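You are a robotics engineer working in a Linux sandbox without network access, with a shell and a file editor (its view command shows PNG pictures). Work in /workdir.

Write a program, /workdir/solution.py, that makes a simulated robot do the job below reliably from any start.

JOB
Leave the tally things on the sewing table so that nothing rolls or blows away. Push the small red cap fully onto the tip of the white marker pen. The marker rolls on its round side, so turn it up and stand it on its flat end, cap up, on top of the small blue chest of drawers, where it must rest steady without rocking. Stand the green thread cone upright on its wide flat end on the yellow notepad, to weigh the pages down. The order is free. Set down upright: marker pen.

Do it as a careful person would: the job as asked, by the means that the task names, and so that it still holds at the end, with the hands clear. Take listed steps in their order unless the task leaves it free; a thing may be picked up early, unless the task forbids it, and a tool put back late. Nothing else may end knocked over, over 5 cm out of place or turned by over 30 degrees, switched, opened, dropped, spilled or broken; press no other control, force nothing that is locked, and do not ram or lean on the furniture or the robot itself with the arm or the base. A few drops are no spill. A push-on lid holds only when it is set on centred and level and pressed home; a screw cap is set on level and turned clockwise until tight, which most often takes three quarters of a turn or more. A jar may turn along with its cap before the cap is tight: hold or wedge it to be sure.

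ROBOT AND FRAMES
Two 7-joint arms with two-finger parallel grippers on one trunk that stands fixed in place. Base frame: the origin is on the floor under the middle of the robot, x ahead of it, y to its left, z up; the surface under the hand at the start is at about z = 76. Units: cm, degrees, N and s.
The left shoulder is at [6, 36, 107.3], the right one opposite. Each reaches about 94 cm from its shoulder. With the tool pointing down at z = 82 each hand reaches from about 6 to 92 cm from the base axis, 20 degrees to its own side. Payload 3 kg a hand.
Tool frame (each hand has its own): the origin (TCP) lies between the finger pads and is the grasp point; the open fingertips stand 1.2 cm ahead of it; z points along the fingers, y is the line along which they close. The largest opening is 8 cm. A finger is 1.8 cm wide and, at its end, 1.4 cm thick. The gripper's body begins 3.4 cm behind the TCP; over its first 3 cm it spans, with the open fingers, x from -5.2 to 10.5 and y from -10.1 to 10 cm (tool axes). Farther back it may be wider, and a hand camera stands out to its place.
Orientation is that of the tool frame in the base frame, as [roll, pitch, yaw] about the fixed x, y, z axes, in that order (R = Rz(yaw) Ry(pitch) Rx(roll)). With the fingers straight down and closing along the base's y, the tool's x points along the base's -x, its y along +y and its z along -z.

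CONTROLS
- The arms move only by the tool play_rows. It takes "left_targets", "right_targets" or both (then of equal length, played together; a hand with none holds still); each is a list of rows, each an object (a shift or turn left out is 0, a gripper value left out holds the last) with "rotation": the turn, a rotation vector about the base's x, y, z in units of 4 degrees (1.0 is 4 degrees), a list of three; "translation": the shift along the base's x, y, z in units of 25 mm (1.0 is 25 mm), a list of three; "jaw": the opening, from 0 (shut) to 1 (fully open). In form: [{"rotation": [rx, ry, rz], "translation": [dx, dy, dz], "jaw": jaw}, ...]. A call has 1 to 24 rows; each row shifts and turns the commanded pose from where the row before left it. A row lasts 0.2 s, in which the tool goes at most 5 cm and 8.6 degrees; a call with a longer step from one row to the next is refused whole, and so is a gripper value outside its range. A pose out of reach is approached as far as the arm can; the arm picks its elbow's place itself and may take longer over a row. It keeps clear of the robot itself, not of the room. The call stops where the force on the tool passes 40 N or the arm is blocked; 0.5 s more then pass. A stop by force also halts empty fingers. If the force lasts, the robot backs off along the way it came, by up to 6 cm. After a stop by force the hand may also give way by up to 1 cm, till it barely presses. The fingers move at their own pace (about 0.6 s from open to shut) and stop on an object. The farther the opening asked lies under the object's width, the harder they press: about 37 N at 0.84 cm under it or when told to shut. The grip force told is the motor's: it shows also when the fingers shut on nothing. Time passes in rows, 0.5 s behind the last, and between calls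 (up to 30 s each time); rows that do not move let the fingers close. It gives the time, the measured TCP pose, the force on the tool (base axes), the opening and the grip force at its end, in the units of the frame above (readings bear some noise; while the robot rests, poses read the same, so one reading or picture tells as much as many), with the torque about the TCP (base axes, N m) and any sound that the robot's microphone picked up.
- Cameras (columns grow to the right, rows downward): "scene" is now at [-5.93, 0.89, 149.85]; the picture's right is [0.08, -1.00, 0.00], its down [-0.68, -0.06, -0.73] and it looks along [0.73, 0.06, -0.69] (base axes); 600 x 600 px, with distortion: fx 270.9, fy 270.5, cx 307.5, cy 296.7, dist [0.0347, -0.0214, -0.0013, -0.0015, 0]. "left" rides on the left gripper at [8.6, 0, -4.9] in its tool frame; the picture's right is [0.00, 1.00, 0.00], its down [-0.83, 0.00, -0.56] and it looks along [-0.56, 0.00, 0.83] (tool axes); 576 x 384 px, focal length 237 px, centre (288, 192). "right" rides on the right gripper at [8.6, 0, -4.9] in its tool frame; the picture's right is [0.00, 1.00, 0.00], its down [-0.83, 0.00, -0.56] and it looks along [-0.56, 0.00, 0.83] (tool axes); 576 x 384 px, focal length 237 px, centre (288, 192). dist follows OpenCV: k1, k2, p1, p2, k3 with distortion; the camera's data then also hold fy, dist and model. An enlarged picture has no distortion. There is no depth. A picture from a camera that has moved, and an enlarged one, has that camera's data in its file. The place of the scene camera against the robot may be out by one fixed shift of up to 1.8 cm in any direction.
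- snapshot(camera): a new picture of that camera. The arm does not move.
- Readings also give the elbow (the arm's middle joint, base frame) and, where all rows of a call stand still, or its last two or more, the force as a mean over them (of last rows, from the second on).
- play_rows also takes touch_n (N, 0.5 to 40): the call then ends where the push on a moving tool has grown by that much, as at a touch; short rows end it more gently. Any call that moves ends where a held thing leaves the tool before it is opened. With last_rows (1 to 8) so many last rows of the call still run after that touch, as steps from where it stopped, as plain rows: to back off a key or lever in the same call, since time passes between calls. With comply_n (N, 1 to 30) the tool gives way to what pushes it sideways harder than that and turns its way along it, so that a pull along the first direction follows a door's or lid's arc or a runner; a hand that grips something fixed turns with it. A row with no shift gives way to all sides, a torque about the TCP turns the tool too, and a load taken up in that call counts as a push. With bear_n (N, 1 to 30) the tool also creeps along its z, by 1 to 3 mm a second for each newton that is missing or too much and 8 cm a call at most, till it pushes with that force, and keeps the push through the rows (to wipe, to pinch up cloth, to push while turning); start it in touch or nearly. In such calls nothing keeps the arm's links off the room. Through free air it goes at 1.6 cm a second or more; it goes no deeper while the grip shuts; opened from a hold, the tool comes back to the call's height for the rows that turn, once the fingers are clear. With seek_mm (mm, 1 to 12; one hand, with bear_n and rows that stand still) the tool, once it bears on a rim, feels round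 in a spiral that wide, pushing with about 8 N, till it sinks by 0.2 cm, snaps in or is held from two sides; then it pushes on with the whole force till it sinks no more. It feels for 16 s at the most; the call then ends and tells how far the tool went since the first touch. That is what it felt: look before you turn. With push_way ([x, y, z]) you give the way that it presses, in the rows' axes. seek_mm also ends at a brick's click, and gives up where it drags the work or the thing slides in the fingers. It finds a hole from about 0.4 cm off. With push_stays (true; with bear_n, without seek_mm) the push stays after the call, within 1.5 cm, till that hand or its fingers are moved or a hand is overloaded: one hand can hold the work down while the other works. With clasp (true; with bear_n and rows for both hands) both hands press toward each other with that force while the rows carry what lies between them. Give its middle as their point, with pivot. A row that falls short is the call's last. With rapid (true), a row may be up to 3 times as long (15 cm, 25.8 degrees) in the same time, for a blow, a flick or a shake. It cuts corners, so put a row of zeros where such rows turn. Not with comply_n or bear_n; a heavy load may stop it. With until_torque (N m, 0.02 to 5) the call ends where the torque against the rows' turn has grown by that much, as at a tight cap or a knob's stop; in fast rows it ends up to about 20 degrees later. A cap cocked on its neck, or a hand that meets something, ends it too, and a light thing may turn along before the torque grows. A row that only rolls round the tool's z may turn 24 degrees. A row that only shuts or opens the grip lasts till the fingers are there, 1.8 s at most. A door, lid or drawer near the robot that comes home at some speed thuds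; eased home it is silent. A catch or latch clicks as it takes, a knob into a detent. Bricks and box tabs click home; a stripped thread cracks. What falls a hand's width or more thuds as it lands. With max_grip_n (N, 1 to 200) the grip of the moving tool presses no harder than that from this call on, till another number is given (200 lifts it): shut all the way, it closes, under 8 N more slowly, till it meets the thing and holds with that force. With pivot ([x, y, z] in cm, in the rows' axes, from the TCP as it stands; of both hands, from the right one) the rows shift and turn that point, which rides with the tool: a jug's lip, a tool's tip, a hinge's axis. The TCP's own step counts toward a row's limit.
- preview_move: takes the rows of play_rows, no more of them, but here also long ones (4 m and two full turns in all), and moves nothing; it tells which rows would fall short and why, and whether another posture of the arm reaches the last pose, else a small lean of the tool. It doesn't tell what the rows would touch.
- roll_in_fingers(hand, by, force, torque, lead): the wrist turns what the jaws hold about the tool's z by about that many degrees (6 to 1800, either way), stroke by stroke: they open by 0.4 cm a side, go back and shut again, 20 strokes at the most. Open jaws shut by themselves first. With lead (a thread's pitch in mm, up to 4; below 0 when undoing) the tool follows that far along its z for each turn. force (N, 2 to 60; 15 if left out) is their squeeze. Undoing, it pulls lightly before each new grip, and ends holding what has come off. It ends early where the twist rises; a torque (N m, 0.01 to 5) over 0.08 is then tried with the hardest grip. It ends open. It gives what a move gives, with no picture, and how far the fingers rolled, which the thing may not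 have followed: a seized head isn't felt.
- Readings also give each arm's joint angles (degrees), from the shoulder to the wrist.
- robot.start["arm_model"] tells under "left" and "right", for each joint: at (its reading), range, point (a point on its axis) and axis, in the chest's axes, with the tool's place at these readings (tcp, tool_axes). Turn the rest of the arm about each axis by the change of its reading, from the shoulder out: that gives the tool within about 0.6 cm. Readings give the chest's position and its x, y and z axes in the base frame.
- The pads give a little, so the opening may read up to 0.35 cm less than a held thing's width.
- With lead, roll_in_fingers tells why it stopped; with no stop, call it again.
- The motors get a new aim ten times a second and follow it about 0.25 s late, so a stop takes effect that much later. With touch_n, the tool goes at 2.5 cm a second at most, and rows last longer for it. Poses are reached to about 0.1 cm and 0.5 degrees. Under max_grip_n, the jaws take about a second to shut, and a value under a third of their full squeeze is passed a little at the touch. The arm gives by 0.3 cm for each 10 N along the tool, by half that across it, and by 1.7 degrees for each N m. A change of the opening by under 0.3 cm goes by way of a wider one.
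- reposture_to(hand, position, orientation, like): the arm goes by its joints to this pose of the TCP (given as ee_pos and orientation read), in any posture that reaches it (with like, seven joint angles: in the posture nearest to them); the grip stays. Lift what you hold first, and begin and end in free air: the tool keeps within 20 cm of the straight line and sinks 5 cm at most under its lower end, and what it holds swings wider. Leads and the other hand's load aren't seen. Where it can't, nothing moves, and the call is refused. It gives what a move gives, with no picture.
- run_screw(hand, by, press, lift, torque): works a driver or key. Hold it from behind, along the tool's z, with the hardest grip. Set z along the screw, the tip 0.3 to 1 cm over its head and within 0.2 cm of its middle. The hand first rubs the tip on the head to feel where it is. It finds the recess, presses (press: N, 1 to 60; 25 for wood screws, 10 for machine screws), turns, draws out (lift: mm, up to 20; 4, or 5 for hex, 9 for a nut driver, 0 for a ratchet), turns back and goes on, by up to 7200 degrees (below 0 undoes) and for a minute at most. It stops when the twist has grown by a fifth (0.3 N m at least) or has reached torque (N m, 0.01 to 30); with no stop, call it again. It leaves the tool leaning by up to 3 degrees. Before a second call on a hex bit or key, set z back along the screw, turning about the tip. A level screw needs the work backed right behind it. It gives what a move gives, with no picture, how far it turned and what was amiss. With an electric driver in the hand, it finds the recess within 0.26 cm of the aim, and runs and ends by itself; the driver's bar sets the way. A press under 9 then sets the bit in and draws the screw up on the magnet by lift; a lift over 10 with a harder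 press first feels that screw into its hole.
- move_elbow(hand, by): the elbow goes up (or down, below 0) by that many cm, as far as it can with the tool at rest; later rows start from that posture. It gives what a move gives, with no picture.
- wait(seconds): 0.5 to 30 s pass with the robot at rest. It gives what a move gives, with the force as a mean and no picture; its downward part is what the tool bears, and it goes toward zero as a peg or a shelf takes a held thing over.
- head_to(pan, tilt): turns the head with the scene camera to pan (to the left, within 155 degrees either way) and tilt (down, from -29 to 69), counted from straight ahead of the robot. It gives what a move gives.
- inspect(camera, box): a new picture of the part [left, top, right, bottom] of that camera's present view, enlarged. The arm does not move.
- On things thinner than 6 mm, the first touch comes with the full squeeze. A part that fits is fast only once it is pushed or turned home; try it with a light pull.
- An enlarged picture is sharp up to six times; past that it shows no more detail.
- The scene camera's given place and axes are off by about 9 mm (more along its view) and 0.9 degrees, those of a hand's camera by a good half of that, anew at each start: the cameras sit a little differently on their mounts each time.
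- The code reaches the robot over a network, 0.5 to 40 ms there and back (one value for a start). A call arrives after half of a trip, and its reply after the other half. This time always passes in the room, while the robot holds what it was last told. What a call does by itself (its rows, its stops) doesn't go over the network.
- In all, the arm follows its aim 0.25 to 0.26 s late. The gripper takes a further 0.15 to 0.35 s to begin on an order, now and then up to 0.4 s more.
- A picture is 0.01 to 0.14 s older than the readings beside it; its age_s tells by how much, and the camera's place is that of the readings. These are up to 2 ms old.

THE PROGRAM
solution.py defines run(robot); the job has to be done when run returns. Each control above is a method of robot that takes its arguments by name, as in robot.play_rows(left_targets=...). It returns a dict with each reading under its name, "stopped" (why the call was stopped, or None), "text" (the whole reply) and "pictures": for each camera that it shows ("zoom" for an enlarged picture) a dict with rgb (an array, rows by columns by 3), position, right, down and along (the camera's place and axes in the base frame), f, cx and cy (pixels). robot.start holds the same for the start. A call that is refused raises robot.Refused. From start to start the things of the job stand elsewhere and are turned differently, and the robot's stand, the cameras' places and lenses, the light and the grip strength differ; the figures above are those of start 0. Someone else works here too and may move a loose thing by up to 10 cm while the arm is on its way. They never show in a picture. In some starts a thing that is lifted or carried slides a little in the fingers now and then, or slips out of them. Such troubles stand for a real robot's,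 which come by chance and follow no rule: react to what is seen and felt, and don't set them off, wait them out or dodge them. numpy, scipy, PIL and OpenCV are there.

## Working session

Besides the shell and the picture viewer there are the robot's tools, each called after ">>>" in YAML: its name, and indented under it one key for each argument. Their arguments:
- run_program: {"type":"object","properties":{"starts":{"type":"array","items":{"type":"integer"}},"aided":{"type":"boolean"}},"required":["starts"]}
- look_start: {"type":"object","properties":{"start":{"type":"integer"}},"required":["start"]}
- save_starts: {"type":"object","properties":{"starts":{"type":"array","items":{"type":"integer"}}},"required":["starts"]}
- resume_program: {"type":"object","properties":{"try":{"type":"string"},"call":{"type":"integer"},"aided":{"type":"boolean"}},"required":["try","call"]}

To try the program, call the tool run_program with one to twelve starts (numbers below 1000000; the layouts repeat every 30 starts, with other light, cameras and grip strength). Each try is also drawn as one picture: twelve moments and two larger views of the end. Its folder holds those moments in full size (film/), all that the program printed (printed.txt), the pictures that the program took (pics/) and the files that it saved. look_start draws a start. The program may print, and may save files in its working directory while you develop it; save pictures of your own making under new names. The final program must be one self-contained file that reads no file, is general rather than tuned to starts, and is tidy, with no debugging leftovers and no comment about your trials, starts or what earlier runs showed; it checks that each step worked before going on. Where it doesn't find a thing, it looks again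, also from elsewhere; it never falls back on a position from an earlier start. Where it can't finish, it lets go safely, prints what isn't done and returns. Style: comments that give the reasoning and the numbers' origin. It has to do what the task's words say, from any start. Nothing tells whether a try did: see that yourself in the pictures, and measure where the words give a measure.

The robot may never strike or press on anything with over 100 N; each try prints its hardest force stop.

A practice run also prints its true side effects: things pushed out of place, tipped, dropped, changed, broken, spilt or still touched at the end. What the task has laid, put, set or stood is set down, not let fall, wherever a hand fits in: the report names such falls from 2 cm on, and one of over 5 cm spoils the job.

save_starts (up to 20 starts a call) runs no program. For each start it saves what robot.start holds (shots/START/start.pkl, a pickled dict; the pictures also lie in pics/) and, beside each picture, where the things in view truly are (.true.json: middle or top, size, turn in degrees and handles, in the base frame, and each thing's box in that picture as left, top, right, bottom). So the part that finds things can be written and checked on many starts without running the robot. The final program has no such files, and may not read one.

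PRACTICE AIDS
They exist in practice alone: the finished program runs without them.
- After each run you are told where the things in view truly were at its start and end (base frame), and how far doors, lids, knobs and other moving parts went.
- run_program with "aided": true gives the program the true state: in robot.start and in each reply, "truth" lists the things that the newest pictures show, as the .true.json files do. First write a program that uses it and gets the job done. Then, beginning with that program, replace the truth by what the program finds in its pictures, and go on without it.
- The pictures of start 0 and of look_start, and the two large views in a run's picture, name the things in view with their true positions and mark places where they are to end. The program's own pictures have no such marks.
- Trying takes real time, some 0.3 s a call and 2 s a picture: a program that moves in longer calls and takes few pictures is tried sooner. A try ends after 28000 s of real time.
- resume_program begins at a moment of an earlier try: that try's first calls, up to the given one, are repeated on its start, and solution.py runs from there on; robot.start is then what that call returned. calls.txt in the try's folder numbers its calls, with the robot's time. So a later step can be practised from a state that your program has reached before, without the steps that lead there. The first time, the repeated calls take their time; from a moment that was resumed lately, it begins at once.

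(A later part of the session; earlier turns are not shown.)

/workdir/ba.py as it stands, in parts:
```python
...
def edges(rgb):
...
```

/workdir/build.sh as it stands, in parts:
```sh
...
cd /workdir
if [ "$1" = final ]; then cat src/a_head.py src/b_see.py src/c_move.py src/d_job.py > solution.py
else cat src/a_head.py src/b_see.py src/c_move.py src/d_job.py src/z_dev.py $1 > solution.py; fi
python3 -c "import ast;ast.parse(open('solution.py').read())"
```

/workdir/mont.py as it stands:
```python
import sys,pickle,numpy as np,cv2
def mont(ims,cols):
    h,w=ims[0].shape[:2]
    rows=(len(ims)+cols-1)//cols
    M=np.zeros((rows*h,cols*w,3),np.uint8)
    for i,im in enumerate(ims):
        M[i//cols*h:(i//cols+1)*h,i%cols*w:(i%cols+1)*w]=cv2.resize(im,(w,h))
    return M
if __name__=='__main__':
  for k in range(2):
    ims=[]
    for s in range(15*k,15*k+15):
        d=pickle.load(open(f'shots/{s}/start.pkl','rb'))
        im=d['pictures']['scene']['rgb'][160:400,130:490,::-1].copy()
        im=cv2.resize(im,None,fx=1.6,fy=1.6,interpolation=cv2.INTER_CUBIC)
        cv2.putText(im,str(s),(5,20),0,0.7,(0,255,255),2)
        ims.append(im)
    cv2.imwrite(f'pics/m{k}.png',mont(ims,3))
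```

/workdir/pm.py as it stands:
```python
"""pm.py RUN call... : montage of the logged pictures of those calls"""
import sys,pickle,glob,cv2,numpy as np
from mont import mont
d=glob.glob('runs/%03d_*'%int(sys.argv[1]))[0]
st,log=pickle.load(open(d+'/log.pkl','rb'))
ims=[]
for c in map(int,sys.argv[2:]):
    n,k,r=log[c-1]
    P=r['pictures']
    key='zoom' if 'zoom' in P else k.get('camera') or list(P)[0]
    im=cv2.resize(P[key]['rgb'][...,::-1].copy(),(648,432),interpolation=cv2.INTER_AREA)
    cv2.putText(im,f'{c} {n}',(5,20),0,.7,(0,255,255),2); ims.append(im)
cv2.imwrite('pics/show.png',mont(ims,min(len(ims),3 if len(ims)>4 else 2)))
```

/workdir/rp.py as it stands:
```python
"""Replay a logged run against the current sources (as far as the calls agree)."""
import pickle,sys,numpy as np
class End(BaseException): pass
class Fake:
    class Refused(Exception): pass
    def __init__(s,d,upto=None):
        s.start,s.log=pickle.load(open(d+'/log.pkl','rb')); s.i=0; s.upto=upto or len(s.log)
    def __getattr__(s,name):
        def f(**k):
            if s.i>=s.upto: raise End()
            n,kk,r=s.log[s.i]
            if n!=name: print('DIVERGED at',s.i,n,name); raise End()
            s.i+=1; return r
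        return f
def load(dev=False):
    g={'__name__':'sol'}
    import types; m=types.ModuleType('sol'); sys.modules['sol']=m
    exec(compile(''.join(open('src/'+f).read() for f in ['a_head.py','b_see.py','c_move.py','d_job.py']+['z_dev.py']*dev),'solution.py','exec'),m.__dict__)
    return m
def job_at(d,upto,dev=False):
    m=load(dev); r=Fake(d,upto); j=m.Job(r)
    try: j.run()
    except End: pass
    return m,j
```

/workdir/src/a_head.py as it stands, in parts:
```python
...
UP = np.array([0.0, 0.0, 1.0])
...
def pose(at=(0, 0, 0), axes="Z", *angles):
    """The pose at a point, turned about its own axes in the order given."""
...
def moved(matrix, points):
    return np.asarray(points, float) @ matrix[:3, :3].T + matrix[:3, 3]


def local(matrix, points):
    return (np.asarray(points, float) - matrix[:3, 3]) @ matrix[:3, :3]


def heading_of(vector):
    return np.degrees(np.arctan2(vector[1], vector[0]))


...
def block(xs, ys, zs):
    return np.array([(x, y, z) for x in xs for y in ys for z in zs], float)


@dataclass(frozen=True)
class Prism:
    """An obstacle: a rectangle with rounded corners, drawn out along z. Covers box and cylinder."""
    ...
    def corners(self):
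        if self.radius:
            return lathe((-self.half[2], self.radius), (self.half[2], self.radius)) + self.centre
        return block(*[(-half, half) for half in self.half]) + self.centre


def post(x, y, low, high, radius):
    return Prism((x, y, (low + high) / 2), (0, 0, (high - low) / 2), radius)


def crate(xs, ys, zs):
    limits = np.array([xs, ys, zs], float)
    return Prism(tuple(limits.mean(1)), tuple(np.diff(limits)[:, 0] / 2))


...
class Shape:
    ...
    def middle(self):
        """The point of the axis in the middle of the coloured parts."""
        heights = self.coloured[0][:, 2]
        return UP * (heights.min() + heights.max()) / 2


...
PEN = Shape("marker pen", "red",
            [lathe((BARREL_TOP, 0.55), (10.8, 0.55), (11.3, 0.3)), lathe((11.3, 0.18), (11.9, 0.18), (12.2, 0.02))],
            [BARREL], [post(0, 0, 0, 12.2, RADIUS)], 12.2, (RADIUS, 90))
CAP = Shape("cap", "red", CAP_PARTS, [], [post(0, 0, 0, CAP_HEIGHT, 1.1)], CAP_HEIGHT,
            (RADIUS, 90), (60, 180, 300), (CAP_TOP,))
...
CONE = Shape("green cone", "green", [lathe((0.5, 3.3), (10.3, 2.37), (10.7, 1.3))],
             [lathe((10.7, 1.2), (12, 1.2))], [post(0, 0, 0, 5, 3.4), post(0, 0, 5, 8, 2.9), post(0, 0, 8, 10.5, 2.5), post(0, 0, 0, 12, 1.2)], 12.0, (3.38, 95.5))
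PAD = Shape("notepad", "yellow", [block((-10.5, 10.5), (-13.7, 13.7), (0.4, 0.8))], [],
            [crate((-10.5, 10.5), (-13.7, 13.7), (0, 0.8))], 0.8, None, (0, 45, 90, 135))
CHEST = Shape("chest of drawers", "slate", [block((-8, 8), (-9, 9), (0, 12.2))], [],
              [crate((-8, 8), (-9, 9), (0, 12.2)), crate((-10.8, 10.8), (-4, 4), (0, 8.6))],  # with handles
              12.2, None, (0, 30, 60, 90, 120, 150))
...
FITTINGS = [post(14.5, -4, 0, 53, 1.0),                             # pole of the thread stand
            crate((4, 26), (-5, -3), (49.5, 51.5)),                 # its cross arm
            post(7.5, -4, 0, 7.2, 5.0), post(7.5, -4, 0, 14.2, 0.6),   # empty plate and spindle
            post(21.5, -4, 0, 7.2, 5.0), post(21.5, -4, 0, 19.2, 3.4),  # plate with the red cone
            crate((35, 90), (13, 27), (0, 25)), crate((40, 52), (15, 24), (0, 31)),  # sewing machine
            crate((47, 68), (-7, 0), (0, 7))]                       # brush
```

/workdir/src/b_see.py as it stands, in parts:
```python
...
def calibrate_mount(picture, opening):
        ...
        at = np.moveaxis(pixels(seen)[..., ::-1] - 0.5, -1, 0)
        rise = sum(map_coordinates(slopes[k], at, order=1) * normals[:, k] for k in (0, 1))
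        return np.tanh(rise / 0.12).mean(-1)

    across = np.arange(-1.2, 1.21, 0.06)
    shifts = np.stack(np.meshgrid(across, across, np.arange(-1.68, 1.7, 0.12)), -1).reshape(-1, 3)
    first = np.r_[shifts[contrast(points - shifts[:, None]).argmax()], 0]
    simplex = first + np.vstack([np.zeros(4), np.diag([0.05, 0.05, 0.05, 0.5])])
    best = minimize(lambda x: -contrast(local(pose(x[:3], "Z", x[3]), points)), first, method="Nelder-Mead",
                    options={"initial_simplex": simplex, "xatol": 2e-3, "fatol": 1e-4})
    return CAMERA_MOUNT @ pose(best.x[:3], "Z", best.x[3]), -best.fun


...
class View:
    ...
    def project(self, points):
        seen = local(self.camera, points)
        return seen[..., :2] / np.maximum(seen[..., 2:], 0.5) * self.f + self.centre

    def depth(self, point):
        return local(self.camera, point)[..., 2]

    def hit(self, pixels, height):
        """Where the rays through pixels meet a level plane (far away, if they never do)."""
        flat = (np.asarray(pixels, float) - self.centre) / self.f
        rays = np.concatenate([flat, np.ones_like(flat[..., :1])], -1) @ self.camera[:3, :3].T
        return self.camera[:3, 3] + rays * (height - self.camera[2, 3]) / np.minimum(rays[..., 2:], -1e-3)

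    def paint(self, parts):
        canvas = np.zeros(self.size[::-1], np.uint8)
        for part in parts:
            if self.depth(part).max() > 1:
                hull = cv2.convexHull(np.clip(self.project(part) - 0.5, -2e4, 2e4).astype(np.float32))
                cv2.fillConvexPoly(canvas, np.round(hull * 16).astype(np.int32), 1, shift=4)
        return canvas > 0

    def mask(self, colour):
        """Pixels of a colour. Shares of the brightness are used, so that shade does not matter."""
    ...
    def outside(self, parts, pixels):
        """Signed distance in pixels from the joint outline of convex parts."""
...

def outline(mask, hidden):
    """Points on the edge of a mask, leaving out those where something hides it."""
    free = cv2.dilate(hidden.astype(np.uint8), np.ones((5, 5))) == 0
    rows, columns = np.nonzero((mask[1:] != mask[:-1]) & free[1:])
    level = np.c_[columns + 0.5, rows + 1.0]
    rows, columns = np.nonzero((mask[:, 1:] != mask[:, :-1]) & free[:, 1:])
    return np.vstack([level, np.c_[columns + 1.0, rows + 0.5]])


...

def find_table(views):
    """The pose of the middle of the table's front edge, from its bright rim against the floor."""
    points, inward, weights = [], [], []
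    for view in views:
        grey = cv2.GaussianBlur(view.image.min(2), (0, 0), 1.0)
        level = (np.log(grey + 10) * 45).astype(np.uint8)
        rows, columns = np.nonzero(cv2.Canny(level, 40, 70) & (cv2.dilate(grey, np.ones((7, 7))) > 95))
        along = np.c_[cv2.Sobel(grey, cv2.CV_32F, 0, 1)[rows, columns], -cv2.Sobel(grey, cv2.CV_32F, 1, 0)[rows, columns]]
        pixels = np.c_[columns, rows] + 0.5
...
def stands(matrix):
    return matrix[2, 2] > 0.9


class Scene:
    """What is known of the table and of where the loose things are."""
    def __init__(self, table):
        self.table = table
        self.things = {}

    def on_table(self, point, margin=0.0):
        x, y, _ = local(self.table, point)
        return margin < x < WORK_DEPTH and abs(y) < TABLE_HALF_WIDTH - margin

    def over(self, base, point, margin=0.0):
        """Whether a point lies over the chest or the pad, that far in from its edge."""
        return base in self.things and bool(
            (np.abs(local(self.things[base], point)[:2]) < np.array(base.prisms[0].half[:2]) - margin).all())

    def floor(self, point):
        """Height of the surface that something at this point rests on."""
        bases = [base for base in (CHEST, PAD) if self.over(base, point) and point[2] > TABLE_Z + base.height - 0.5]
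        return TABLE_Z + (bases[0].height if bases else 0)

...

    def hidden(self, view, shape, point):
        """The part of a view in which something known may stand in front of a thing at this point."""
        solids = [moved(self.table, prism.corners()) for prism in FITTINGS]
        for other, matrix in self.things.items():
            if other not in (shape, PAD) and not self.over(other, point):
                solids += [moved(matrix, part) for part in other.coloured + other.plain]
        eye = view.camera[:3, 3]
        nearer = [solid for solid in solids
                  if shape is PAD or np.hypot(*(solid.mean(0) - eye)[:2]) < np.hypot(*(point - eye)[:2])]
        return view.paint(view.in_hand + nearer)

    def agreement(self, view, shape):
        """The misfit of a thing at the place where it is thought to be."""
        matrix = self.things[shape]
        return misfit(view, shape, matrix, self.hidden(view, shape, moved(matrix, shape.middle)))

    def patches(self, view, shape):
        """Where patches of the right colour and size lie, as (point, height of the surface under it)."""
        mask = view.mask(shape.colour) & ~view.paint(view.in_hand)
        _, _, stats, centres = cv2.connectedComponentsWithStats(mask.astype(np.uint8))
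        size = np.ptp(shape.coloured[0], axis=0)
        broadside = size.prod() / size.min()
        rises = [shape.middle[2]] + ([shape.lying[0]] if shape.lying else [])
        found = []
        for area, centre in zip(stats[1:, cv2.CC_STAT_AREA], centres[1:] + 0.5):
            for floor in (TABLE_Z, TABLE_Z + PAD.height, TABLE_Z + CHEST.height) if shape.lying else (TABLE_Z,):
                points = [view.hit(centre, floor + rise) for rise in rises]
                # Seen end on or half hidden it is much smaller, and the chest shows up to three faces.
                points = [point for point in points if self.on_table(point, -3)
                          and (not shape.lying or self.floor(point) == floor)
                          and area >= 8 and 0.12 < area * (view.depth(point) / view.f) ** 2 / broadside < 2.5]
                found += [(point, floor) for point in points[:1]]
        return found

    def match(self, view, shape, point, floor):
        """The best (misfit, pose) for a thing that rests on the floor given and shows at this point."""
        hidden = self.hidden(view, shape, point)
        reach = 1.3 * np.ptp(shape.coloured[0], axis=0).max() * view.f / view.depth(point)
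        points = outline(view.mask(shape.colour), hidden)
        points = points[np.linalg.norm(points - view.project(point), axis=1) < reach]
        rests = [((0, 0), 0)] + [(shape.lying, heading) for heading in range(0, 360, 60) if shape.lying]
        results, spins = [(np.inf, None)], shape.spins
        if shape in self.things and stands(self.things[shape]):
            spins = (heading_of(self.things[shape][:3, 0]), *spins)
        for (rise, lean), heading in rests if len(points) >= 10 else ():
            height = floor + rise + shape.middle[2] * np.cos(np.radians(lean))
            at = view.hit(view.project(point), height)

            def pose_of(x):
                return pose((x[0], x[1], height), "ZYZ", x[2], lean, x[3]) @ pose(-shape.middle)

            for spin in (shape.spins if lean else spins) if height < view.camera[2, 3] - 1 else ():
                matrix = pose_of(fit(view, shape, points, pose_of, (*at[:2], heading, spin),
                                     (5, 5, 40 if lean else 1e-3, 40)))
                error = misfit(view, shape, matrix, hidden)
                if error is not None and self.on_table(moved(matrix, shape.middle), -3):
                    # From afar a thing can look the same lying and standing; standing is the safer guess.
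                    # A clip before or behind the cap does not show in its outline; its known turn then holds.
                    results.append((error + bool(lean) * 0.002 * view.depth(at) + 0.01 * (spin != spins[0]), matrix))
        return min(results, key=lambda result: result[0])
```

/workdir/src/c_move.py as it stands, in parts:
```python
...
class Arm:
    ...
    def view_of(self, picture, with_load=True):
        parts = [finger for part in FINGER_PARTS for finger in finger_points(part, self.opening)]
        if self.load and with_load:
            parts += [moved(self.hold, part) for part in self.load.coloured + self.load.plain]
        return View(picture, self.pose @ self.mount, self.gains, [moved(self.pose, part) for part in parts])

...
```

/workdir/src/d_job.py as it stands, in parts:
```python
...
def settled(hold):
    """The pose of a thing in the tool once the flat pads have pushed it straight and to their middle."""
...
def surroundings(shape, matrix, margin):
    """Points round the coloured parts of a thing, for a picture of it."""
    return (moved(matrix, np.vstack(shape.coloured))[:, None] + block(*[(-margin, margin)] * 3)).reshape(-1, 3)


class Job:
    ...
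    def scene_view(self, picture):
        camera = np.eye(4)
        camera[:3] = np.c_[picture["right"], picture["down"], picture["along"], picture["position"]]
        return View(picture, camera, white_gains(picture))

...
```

```bash
cd /workdir && cat > tr.py <<'EOF'
"""tr.py RUN START a b : readings and truth per call"""
import sys,pickle,numpy as np
np.set_printoptions(precision=2,suppress=True,linewidth=200)
st,log=pickle.load(open('runs/%03d_start%s/log.pkl'%(int(sys.argv[1]),sys.argv[2]),'rb'))
a,b=int(sys.argv[3]),int(sys.argv[4]); h=sys.argv[5]; names=sys.argv[6:]
for i in range(a,min(b,len(log))+1):
    n,k,r=log[i-1]
    T={t['name']:t for t in r.get('truth') or []}
    rows=k.get(h+'_targets')
    print(i,n,len(rows) if rows else '',r['time'],r[h+'_ee_pos'],r[h+'_orientation'],'F',r[h+'_force'],'o',r[h+'_opening'],r[h+'_grip_force'],[l for l in r['text'].split('\n') if 'heard' in l or 'stopped' in l or 'left the' in l],[(x,t['centre'],t['tilt']) for nm in names for x,t in T.items() if nm in x])
EOF
sed -i "s#^d=glob.*#d='runs/%03d_start%s'%(int(sys.argv[1]),sys.argv[2])#; s#sys.argv\[2:\]#sys.argv[3:]#" pm.py
python3 tr.py 16 5 12 32 right green pad | cut -c1-260; python3 pm.py 16 5 14 15 17 21 27 30
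```

```text
12 play_rows 3 21.3 [60.09, -22.41, 85.13] [180.0, -60.1, 104.9] F [0.1, 0.5, -0.4] o 5.08 24.6 [] [('green thread cone', [60.2, -22.6, 82.0], 0), ('tally pad', [85.7, -32.7, 76.4], 0)]
13 play_rows 3 22.4 [60.04, -22.46, 87.6] [180.0, -60.1, 104.8] F [0.0, 0.3, -1.6] o 5.08 23.8 [] [('green thread cone', [60.1, -22.6, 84.5], 0), ('tally pad', [85.7, -32.7, 76.4], 0)]Traceback (most recent call last):
  File "/workdir/tr.py", line 10, in <module>
    print(i,n,len(rows) if rows else '',r['time'],r[h+'_ee_pos'],r[h+'_orientation'],'F',r[h+'_force'],'o',r[h+'_opening'],r[h+'_grip_force'],[l for l in r['text'].split('\n') if 'heard' in l or 'stopped' in l or 'left the' in l],[(x,t['centre'],t['tilt']) for nm in names for x,t in T.items() if nm in x])
                                        ~^^^^^^^^
KeyError: 'time'
Traceback (most recent call last):
  File "/workdir/pm.py", line 10, in <module>
    key='zoom' if 'zoom' in P else k.get('camera') or list(P)[0]
                                                      ~~~~~~~^^^
IndexError: list index out of range
```

View /workdir/pics/show.png

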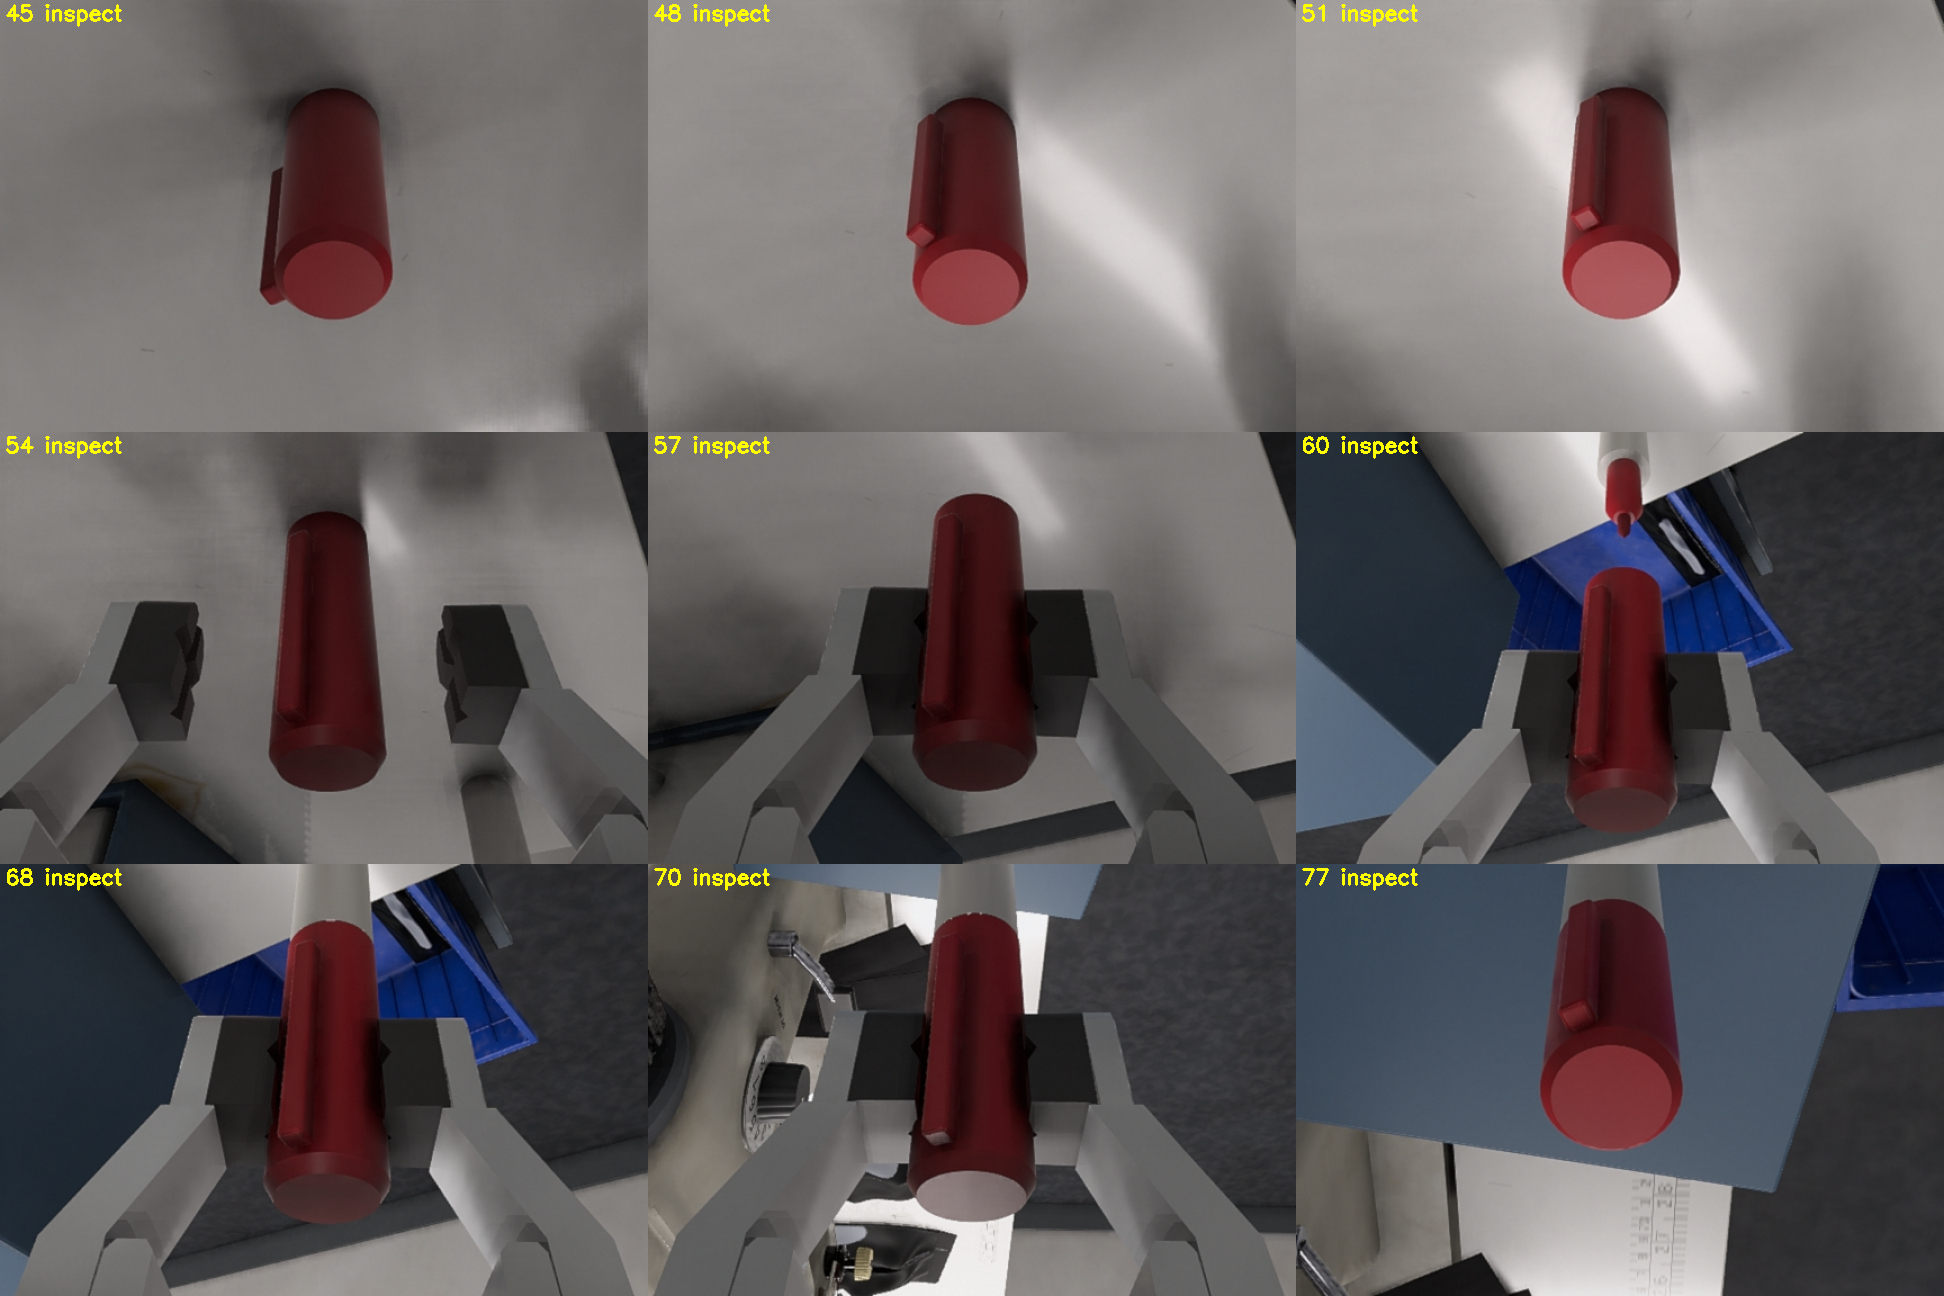

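```bash
cd /workdir && sed -i "s#^    n,k,r=log\[i-1\]#    n,k,r=log[i-1]\n    if 'time' not in r: print(i,n,[(t['name'],t['centre'],t['tilt']) for nm in names for t in r.get('truth') or [] if nm in t['name']]); continue#" tr.py; sed -i 's/(648,432)/(480,320)/' pm.py
python3 tr.py 16 5 13 32 right green pad | cut -c1-260 | sed 's/green thread //; s/tally //'; python3 pm.py 16 5 14 17 21 27 30 32; python3 tr.py 16 3 37 44 left 'marker pen' | cut -c1-200
```

```text
13 play_rows 3 22.4 [60.04, -22.46, 87.6] [180.0, -60.1, 104.8] F [0.0, 0.3, -1.6] o 5.08 23.8 [] [('cone', [60.1, -22.6, 84.5], 0), ('pad', [85.7, -32.7, 76.4], 0)]
14 inspect [('cone', [60.1, -22.6, 84.5], 0), ('pad', [85.7, -32.7, 76.4], 0)]
15 play_rows 11 25.7 [86.88, -32.97, 88.34] [-179.6, -59.6, 44.6] F [0.2, 0.0, 0.0] o 4.25 23.4 [] [('cone', [86.6, -33.1, 82.1], 2), ('pad', [102.8, -41.7, 76.4], 0)]
16 play_rows 3 27.2 [86.87, -32.92, 88.32] [-179.7, -59.6, 44.7] F [-0.5, -1.0, 0.6] o 7.98 0.2 [] [('cone', [86.4, -33.0, 82.0], 0), ('pad', [102.8, -41.7, 76.4], 0)]
17 snapshot [('cone', [86.4, -33.0, 82.0], 0), ('pad', [102.8, -41.7, 76.4], 0)]
18 play_rows  29.0 [86.88, -32.95, 88.32] [-179.7, -59.6, 44.7] F [0.4, 0.3, 0.1] o 7.98 0.0 [] [('cone', [86.4, -33.0, 82.0], 0), ('pad', [102.8, -41.7, 76.4], 0)]
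19 snapshot [('cone', [86.4, -33.0, 82.0], 0), ('pad', [102.8, -41.7, 76.4], 0)]
20 play_rows 20 33.9 [65.14, -28.59, 102.84] [179.8, -15.0, 155.5] F [-0.2, 0.6, 0.5] o 7.98 0.0 [] [('cone', [86.4, -33.0, 82.0], 0), ('pad', [102.8, -41.7, 76.4], 0)]
21 snapshot [('cone', [86.4, -33.0, 82.0], 0), ('pad', [102.8, -41.7, 76.4], 0)]
22 play_rows 16 39.0 [84.03, -38.07, 88.73] [-179.9, -60.3, 59.7] F [-0.9, -0.7, 0.1] o 7.98 0.0 [] [('cone', [86.4, -33.0, 82.0], 0), ('pad', [102.8, -41.7, 76.4], 0)]
23 snapshot [('cone', [86.4, -33.0, 82.0], 0), ('pad', [102.8, -41.7, 76.4], 0)]
24 inspect [('cone', [86.4, -33.0, 82.0], 0), ('pad', [102.8, -41.7, 76.4], 0)]
25 play_rows 1 41.4 [83.56, -38.11, 88.66] [180.0, -60.3, 59.9] F [-0.5, 0.0, 1.1] o 7.98 0.1 [] [('cone', [86.4, -33.0, 82.0], 0), ('pad', [102.8, -41.7, 76.4], 0)]
26 play_rows 14 44.8 [86.6, -32.81, 85.24] [180.0, -60.2, 59.9] F [-0.9, -0.8, -0.2] o 7.98 0.1 [] [('cone', [86.4, -33.0, 82.0], 0), ('pad', [102.8, -41.7, 76.4], 0)]
27 inspect [('cone', [86.4, -33.0, 82.0], 0), ('pad', [102.8, -41.7, 76.4], 0)]
28 play_rows 3 46.7 [86.61, -32.84, 85.28] [-179.6, -60.1, 59.6] F [0.3, -0.8, 1.2] o 4.91 23.6 [] [('cone', [86.5, -33.0, 82.0], 0), ('pad', [102.9, -41.7, 76.4], 0)]
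29 play_rows 3 47.8 [86.73, -32.83, 87.71] [-179.6, -60.0, 59.7] F [0.5, -0.7, -0.7] o 4.44 12.9 [] [('cone', [86.5, -33.0, 82.0], 1), ('pad', [102.9, -41.7, 76.4], 0)]
30 inspect [('cone', [86.5, -33.0, 82.0], 1), ('pad', [102.9, -41.7, 76.4], 0)]
31 play_rows 9 50.4 [67.0, -30.05, 87.92] [179.9, -60.3, 89.7] F [0.2, -0.1, -1.2] o 4.48 24.5 [] [('cone', [66.9, -30.3, 82.2], 0), ('pad', [102.9, -41.7, 76.4], 0)]
32 inspect [('cone', [66.9, -30.3, 82.2], 0), ('pad', [102.9, -41.7, 76.4], 0)]
37 inspect [('marker pen', [61.9, 35.9, 76.9], 90)]
38 play_rows 3 62.5 [61.12, 35.33, 77.52] [-180.0, 12.0, -145.9] F [-0.6, -0.4, 0.2] o 1.62 27.0 [] [('marker pen', [61.9, 35.8, 76.9], 90)]
39 play_rows 3 63.6 [61.1, 35.28, 80.07] [-180.0, 12.0, -145.9] F [0.0, -0.4, 0.2] o 1.62 26.5 [] [('marker pen', [61.8, 35.8, 78.6], 79)]
40 inspect [('marker pen', [61.8, 35.8, 78.6], 79)]
41 play_rows 18 68.2 [59.47, 39.21, 85.58] [-179.0, -73.9, -91.3] F [-0.9, 0.0, 1.0] o 1.62 27.2 [] [('marker pen', [59.5, 37.7, 84.6], 11)]
42 inspect [('marker pen', [59.5, 37.7, 84.6], 11)]
43 play_rows 1 69.2 [59.44, 39.21, 85.54] [-178.8, -73.9, -91.4] F [1.0, -0.4, -0.4] o 1.62 26.6 [] [('marker pen', [59.4, 37.7, 84.6], 11)]
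44 inspect [('marker pen', [59.4, 37.7, 84.6], 11)]
```

View /workdir/pics/show.png

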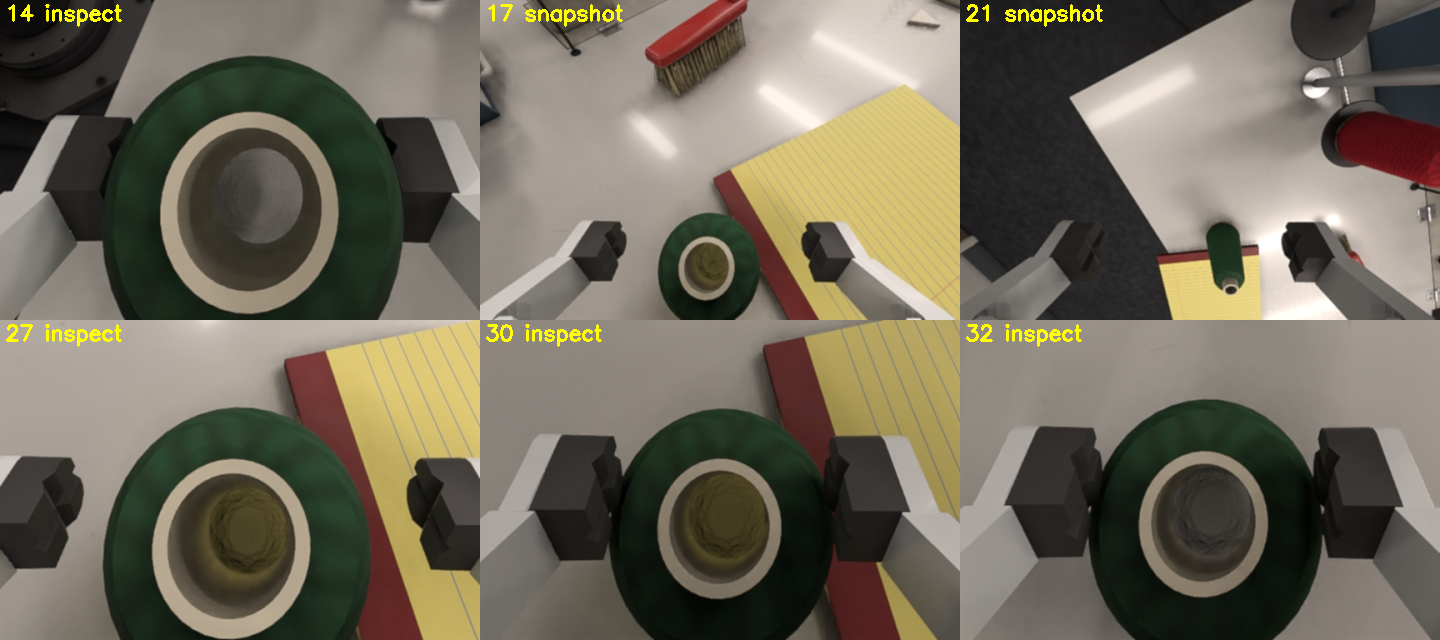

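```bash
cd /workdir && python3 pm.py 16 4 6 11 12 55 61 64; python3 tr.py 16 4 6 12 right green | cut -c1-200;  python3 tr.py 16 4 52 61 left 'marker pen' | cut -c1-200
```

```text
6 inspect [('green thread cone', [56.0, -16.7, 82.0], 0)]
7 play_rows 16 14.6 [57.33, -21.4, 90.27] [180.0, -45.0, 104.9] F [0.9, 0.0, 0.0] o 8.0 0.0 [] [('green thread cone', [57.1, -25.2, 82.0], 0)]
8 snapshot [('green thread cone', [57.1, -25.2, 82.0], 0)]
9 inspect [('green thread cone', [57.1, -25.2, 82.0], 0)]
10 play_rows 4 18.0 [58.24, -29.83, 90.46] [179.9, -45.0, 105.0] F [-1.3, -0.8, 1.0] o 8.0 0.1 [] [('green thread cone', [57.1, -25.2, 82.0], 0)]
11 snapshot [('green thread cone', [57.1, -25.2, 82.0], 0)]
12 inspect [('green thread cone', [57.1, -25.2, 82.0], 0)]
52 play_rows 15 78.8 [58.32, 33.96, 83.13] [-177.9, -76.8, -91.9] F [-1.0, -0.4, 0.6] o 1.61 45.4 ["stopped in row 7 (left hand): the force on the tool changed by as much as was asked; the commanded p
53 play_rows 3 80.6 [58.31, 33.96, 83.13] [-177.9, -76.8, -91.9] F [0.4, -0.3, 0.1] o 4.5 0.1 [] [('marker pen', [58.3, 33.5, 82.1], 0)]
54 play_rows 7 82.5 [58.27, 40.77, 84.71] [-178.0, -76.8, -91.8] F [0.2, -0.6, -0.4] o 4.5 0.0 [] [('marker pen', [58.3, 33.5, 82.1], 0)]
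55 snapshot [('marker pen', [58.3, 33.5, 82.1], 0)]
56 inspect [('marker pen', [58.3, 33.5, 82.1], 0)]
57 inspect [('marker pen', [58.3, 33.5, 82.1], 0)]
58 inspect [('marker pen', [58.3, 33.5, 82.1], 0)]
59 inspect [('marker pen', [58.3, 33.5, 82.1], 0)]
60 inspect [('marker pen', [58.3, 33.5, 82.1], 0)]
61 inspect [('marker pen', [58.3, 33.5, 82.1], 0)]
```

View /workdir/pics/show.png

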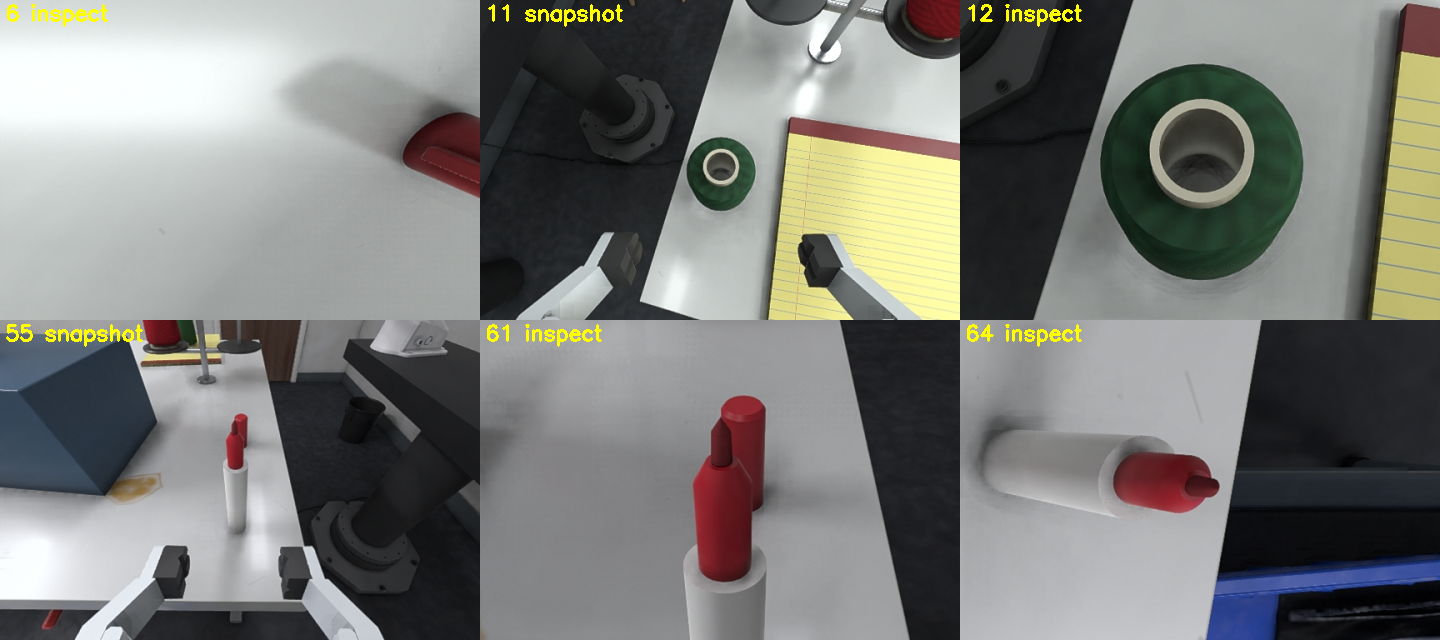

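```bash
cd /workdir && cat > dbg.py <<'EOF'
from rp import *
import cv2
np.set_printoptions(precision=2,suppress=True,linewidth=200)
m,j=job_at('runs/016_start4',11)
r=Fake('runs/016_start4')
arm=j.arms[1]; pic=r.log[11][2]['pictures']['zoom']
view=arm.view_of(pic); sc=j.scene
print(sc.things.keys().__len__(), sc.things[m.CONE][:3,3])
pt=m.moved(sc.things[m.CONE],m.CONE.middle)
print(sc.floor(pt), sc.match(view,m.CONE,pt,76), sc.agreement(view,m.CONE))
h=sc.hidden(view,m.CONE,pt)
im=pic['rgb'][...,::-1].copy(); im[h]=im[h]//2+np.array([100,0,0],np.uint8); im[view.mask('green')]//=2
cv2.imwrite('pics/show.png',cv2.resize(im,(600,400)))
EOF
OMP_NUM_THREADS=1 python3 dbg.py
```

```text
5 [ 57.03 -25.07  76.  ]
76.0 (np.float64(0.7185641831069913), array([[  0.3 ,   0.78,   0.55,  54.21],
       [  0.3 ,   0.47,  -0.83, -21.83],
       [ -0.9 ,   0.42,  -0.1 ,  79.38],
       [  0.  ,   0.  ,   0.  ,   1.  ]])) 0.13240440154832006
```

```bash
cd /workdir && cat > ed.py <<'EOF'
A,B,C,D,Z='src/a_head.py','src/b_see.py','src/c_move.py','src/d_job.py','src/z_dev.py'
def sub(f,a,b):
    s=open(f).read(); assert s.count(a)==1,(f,s.count(a),a); open(f,'w').write(s.replace(a,b))
def between(f,a,b,new):
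    s=open(f).read(); i=s.index(a); j=s.index(b,i) if b else len(s); open(f,'w').write(s[:i]+new+s[j:])
EOF
python3 - <<'EOF'
from ed import *
sub(A,"""            crate((47, 68), (-7, 0), (0, 7))]                       # brush
""","""            crate((47, 68), (-7, 0), (0, 7))]                       # brush
RED_CONE = post(21.5, -4, 6, 19, 4.6)       # with 1.3 cm to spare for an error in the table's place
""")
between(B,"def outline(mask, hidden):","def find_table(views):",'''# What other things do to a pixel: nothing, put the same colour behind it, or hide it.
CLEAR, ALIKE, HIDDEN = range(3)


def outline(mask, cover):
    """Points on the edge of a mask, leaving out those that other things may have made."""
    free = cv2.dilate(cover, np.ones((5, 5))) == CLEAR
    rows, columns = np.nonzero((mask[1:] != mask[:-1]) & free[1:])
    level = np.c_[columns + 0.5, rows + 1.0]
    rows, columns = np.nonzero((mask[:, 1:] != mask[:, :-1]) & free[:, 1:])
    return np.vstack([level, np.c_[columns + 1.0, rows + 0.5]])


def fit(view, shape, points, pose_of, first, spread, slack=0.5):
    """Move a model until its outline runs through the points; returns its pose.

    pose_of turns parameters into a pose, and spread is how far each is expected from first.
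    The tolerance narrows from slack times the thing's width, so that edges of other things drop
    out. Points inside the outline count less, as glare and unknown things in front make such edges.
    """
    def distances(x):
        matrix = pose_of(x)
        beyond = view.outside([moved(matrix, part) for part in shape.coloured], points)
        for part in [*shape.glossy, *shape.plain]:      # the colour also ends where these begin
            rim = -view.outside([moved(matrix, part)], points)
            beyond = np.where(np.abs(rim) < np.abs(beyond), rim, beyond)
        return beyond

    x, spread = np.array(first, float), np.array(spread, float)
    width = np.ptp(view.project(moved(pose_of(x), np.vstack(shape.coloured))), axis=0).min()
    points = points[::len(points) // 200 + 1]
    for tolerance in np.geomspace(max(slack * width, 3), max(0.015 * width, 1.5), 12) if len(points) >= 10 else ():
        now = distances(x)
        slopes = np.array([distances(x + step) - now for step in np.diag(spread * 0.004)]).T / 0.004
        # Neighbouring points err together, so all of them count as some 60 separate ones.
        weights = np.where(now < 0, 0.6, 1) / (1 + (now / tolerance) ** 2) ** 2 * 60 / len(points) / tolerance ** 2
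        stiffness = slopes.T @ (weights[:, None] * slopes) + np.eye(len(x))
        x -= spread * np.linalg.solve(stiffness, slopes.T @ (weights * now) + (x - first) / spread)
    return pose_of(x)


def misfit(view, shape, matrix, cover):
    """Share of a thing's area, at this pose, on which picture and model disagree; infinite if unseen."""
    parts = [moved(matrix, part) for part in shape.coloured]
    if view.depth(parts[0]).min() < 1:
        return np.inf
    camera, heights = local(matrix, view.camera[:3, 3])[2], shape.coloured[0][:, 2]
    in_front = [part for part in shape.plain
                if (camera < heights.min() if part[:, 2].mean() < heights.min() else camera > heights.max())]
    seen = (cover != HIDDEN) & ~view.paint([moved(matrix, part) for part in in_front])
    model, mask = view.paint(parts) & seen, view.mask(shape.colour) & seen
    whole = cv2.contourArea(cv2.convexHull(view.project(parts[0]).astype(np.float32)))
    if model.sum() < max(0.3 * whole, 8):
        return np.inf
    labels = cv2.connectedComponents(mask.astype(np.uint8))[1]
    spill = np.isin(labels, np.unique(labels[model & mask])) & ~model & (cover == CLEAR)
    gaps = model & ~mask
    # Glare leaves holes in the colour, and so do the chest's grey drawer fronts.
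    excused = (0.5 * gaps.sum() if shape is CHEST else
               0.9 * (gaps & view.paint([moved(matrix, face) for face in shape.glossy])).sum())
    # What is half hidden is easier to match wrongly.
    doubt = 0.2 * max(1 - (model & (cover == CLEAR)).sum() / whole, 0)
    return (spill.sum() + gaps.sum() - excused) / model.sum() + doubt


def best(results):
    """The (misfit, pose) with the least misfit."""
    return min(results, key=lambda result: result[0], default=(np.inf, None))


''')
sub(B,"    best = minimize(","    result = minimize(")
sub(B,'''                    options={"initial''','''                      options={"initial''')
sub(B,"pose(best.x[:3], \"Z\", best.x[3]), -best.fun","pose(result.x[:3], \"Z\", result.x[3]), -result.fun")
sub(B,'''        self.things = {}
''','''        self.things = {}
        self.last_seen = {}     # where to look first for a thing that has gone

    def forget(self, shape):
        self.last_seen[shape] = self.things.pop(shape)[:3, 3]
''')
between(B,"    def hidden(self, view, shape, point):","    def patches(",'''    def cover(self, view, shape, point, held=False):
        """What the known things do to each pixel, for a thing at this point."""
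        solids = [moved(self.table, prism.corners()) for prism in FITTINGS]
        alike = [moved(self.table, RED_CONE.corners())] if shape.colour == "red" else []
        for other, matrix in self.things.items():
            if other not in (shape, PAD) and not self.over(other, point):
                solids += [moved(matrix, part) for part in other.coloured + other.plain]
                if other.colour == shape.colour:
                    alike += [surroundings(part, matrix, 0.2) for part in other.coloured]
        eye = view.camera[:3, 3]
        nearer = [solid for solid in solids if not held and
                  (shape is PAD or np.hypot(*(solid.mean(0) - eye)[:2]) < np.hypot(*(point - eye)[:2]))]
        return np.where(view.paint(view.in_hand + nearer), HIDDEN, ALIKE * view.paint(alike)).astype(np.uint8)

    def agreement(self, view, shape):
        """The misfit of a thing at the place where it is thought to be."""
        matrix = self.things[shape]
        return misfit(view, shape, matrix, self.cover(view, shape, moved(matrix, shape.middle)))

''')
between(B,"    def match(self, view, shape, point, floor):",None,'''    def match(self, view, shape, point, floor):
        """The best (misfit, pose) for a thing that rests on the floor given and shows at this point."""
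        cover = self.cover(view, shape, point)
        reach = 1.3 * np.ptp(shape.coloured[0], axis=0).max() * view.f / view.depth(point)
        points = outline(view.mask(shape.colour), cover)
        points = points[np.linalg.norm(points - view.project(point), axis=1) < reach]
        # A guess is (lying, heading, spin, slack, handicap).
        guesses = [(False, 0, spin, 0.5, 0.01) for spin in shape.spins]
        guesses += [(True, heading, spin, 0.5, 0.01) for heading in range(0, 360, 60) for spin in shape.spins if shape.lying]
        if shape in self.things:
            # The known pose wins a tie: a clip before or behind the cap does not show in its outline.
            known = self.things[shape]
            heading, _, spin = Rotation.from_matrix((known @ pose((0, 0, 0), "Y", 0)) [:3, :3]).as_euler("ZYZ", degrees=True) if not stands(known) else (0, 0, heading_of(known[:3, 0]))
            guesses.append((not stands(known), heading, spin, 0.15, 0))
        results = []
        for lying, heading, spin, slack, handicap in guesses if len(points) >= 10 else ():
            rise, lean = shape.lying if lying else (0, 0)
            height = floor + rise + shape.middle[2] * np.cos(np.radians(lean))
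            at = view.hit(view.project(point), height)

            def pose_of(x):
                return pose((x[0], x[1], height), "ZYZ", x[2], lean, x[3]) @ pose(-shape.middle)

            if height < view.camera[2, 3] - 1:
                matrix = fit(view, shape, points, pose_of, (*at[:2], heading, spin), (5, 5, 40 if lying else 1e-3, 40), slack)
                if self.on_table(moved(matrix, shape.middle), -3):
                    # From afar a thing can look the same lying and standing; standing is the safer guess.
                    results.append((misfit(view, shape, matrix, cover) + handicap + lying * 0.002 * view.depth(at), matrix))
        return best(results)

    def match_held(self, view, shape, tool, hold):
        """The best (misfit, hold) for a thing in the fingers that was last seen at this hold.

        Flat pads let a thing slide down along them and turn about the line of the grip, but hardly
        otherwise. Such a slip is believed only where it explains the picture clearly better.
        """
        cover = self.cover(view, shape, moved(tool @ hold, shape.middle), held=True)
        points = outline(view.mask(shape.colour), cover)
        down = -UP @ tool[:3, :3] * (1, 0, 1)

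        def result(slide, turn, spread, slack):
            def pose_of(x):
                return tool @ pose(x[:3], "YXZ", *x[3:6]) @ hold @ pose((0, 0, 0), "Z", x[6])

            first = (*(slide * down), turn, 0, 0, 0)
            near = view.outside([surroundings(np.vstack(shape.coloured), pose_of(first), 1.0)], points) < 0
            matrix = fit(view, shape, points[near], pose_of, first, spread, slack)
            return misfit(view, shape, matrix, cover), np.linalg.inv(tool) @ matrix

        error, kept = result(0, 0, (0.15, 0.1, 0.15, 0.7, 0.5, 0.5, 15), 0.15)
        slips = [result(slide, turn, (1, 0.1, 1, 15, 0.5, 0.5, 15), 0.4)
                 for slide in (0, 1, 2.5) for turn in (0, -20, 20) if error > 0.04]
        return best([(error, kept)] + [(1.2 * more + 0.03, slipped) for more, slipped in slips])


''')
sub(B,'''            heading, _, spin = Rotation.from_matrix((known @ pose((0, 0, 0), "Y", 0)) [:3, :3]).as_euler("ZYZ", degrees=True) if not stands(known) else (0, 0, heading_of(known[:3, 0]))
            guesses.append((not stands(known), heading, spin, 0.15, 0))
''','''            if stands(known):
                guesses.append((False, 0, heading_of(known[:3, 0]), 0.15, 0))
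            else:
                guesses.append((True, heading_of(known[:3, 2]), heading_of(known[2, :2] * (-1, 1)), 0.15, 0))
''')
sub(A,'''@dataclass(frozen=True)
class Prism:''','''def surroundings(points, matrix, margin):
    """Points of a thing, moved to its pose and spread by a margin to all sides."""
    return (moved(matrix, points)[:, None] + block(*[(-margin, margin)] * 3)).reshape(-1, 3)


@dataclass(frozen=True)
class Prism:''')
EOF
cat > t_hold.py <<'EOF'
"""in-hand fits on logged pictures"""
from rp import *
import glob
np.set_printoptions(precision=2,suppress=True,linewidth=200)
m=load(); globals().update({k:v for k,v in m.__dict__.items() if not k.startswith('__')})
N={'marker pen':PEN,'marker cap':CAP,'small parts chest':CHEST,'green thread cone':CONE,'tally pad':PAD}
def true_pose(t,sh):
    M=(pose(t['centre'],'ZY',t['yaw']+90,90) if sh is PEN and t['tilt']>45 else pose(t['centre'],'Z',t['yaw']+90*(sh is CAP)))@pose(-UP*sh.height/2)
    return M@pose((-.2,0,0)) if sh is CAP else M
class Run:
    def __init__(s,d):
        s.r=Fake(d); s.j=Job(s.r); st=s.r.start; P=st['pictures']
        T=find_table([a.view_of(P[a.name]) for a in s.j.arms]+[s.j.scene_view(P['scene'])])
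        s.j.scene=Scene(T); s.i=0; s.T={t['name']:t for t in st['truth']}
        for a,o in zip(s.j.arms,s.j.arms[::-1]): a.scene,a.other=s.j.scene,o
    def to(s,i):
        while s.i<i:
            s.n,s.k,s.rep=s.r.log[s.i]; s.j.link.readings.update(s.rep); s.i+=1
            s.T.update({t['name']:t for t in s.rep.get('truth') or []})
        return s
    def pic(s): return s.rep['pictures'].get('zoom') or s.rep['pictures'][s.k['camera']]
    def arm(s): return s.j.arms[s.k['camera']=='right']
def show(H):
    a=H[:3,2]; s=-H[:3,3]@a
    return f"along {s:.2f} off {moved(H,UP*s)} ang {np.degrees(np.arctan2(a[0],-a[2])):.1f} {np.degrees(np.arcsin(a[1])):.1f}"
if __name__=='__main__':
  for d,name,g,calls in [('016_start3','marker pen',37,(40,42,44)),('016_start5','green thread cone',11,(14,)),('016_start5','green thread cone',27,(30,32)),
     ('016_start4','marker pen',44,(47,49)),('015_start0','marker cap',54,(57,60,68,70)),('016_start4','marker cap',73,(76,79,87,89))]:
    R=Run('runs/'+d).to(g); arm=R.arm(); sh=N[name]
    H=m.settled(np.linalg.inv(arm.pose)@true_pose(R.T[name],sh)); print(d,name,show(H))
    for c in calls:
        R.to(c); e,H=R.j.scene.match_held(arm.view_of(R.pic()),sh,arm.pose,H); M=arm.pose@H; t=R.T[name]
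        print('  ',c,'%.3f'%e,show(H),moved(M,UP*sh.height/2)-t['centre'],'tilt %.1f'%np.degrees(np.arccos(M[2,2])),t['tilt'])
EOF
OMP_NUM_THREADS=1 python3 t_hold.py
```

```text
016_start3 marker pen along 7.05 off [ 0.13 -0.    0.62] ang 78.0 -0.0Traceback (most recent call last):
  File "/workdir/t_hold.py", line 32, in <module>
    R.to(c); e,H=R.j.scene.match_held(arm.view_of(R.pic()),sh,arm.pose,H); M=arm.pose@H; t=R.T[name]
                 ~~~~~~~~~~~~~~~~~~~~^^^^^^^^^^^^^^^^^^^^^^^^^^^^^^^^^^^^
  File "solution.py", line 512, in match_held
    pieces += [start + change * (i + 1) / count for i in range(count)]
                  ^^^^^^^^^^^^^^^^^^^^^^^^^^^^^^^^^^^^^^^^^^^^^^^^^^^^
  File "solution.py", line 508, in result
    change = end - start
    
  File "solution.py", line 856, in surroundings
    return close_ups[pixel]
    
AttributeError: 'numpy.ndarray' object has no attribute 'coloured'
```

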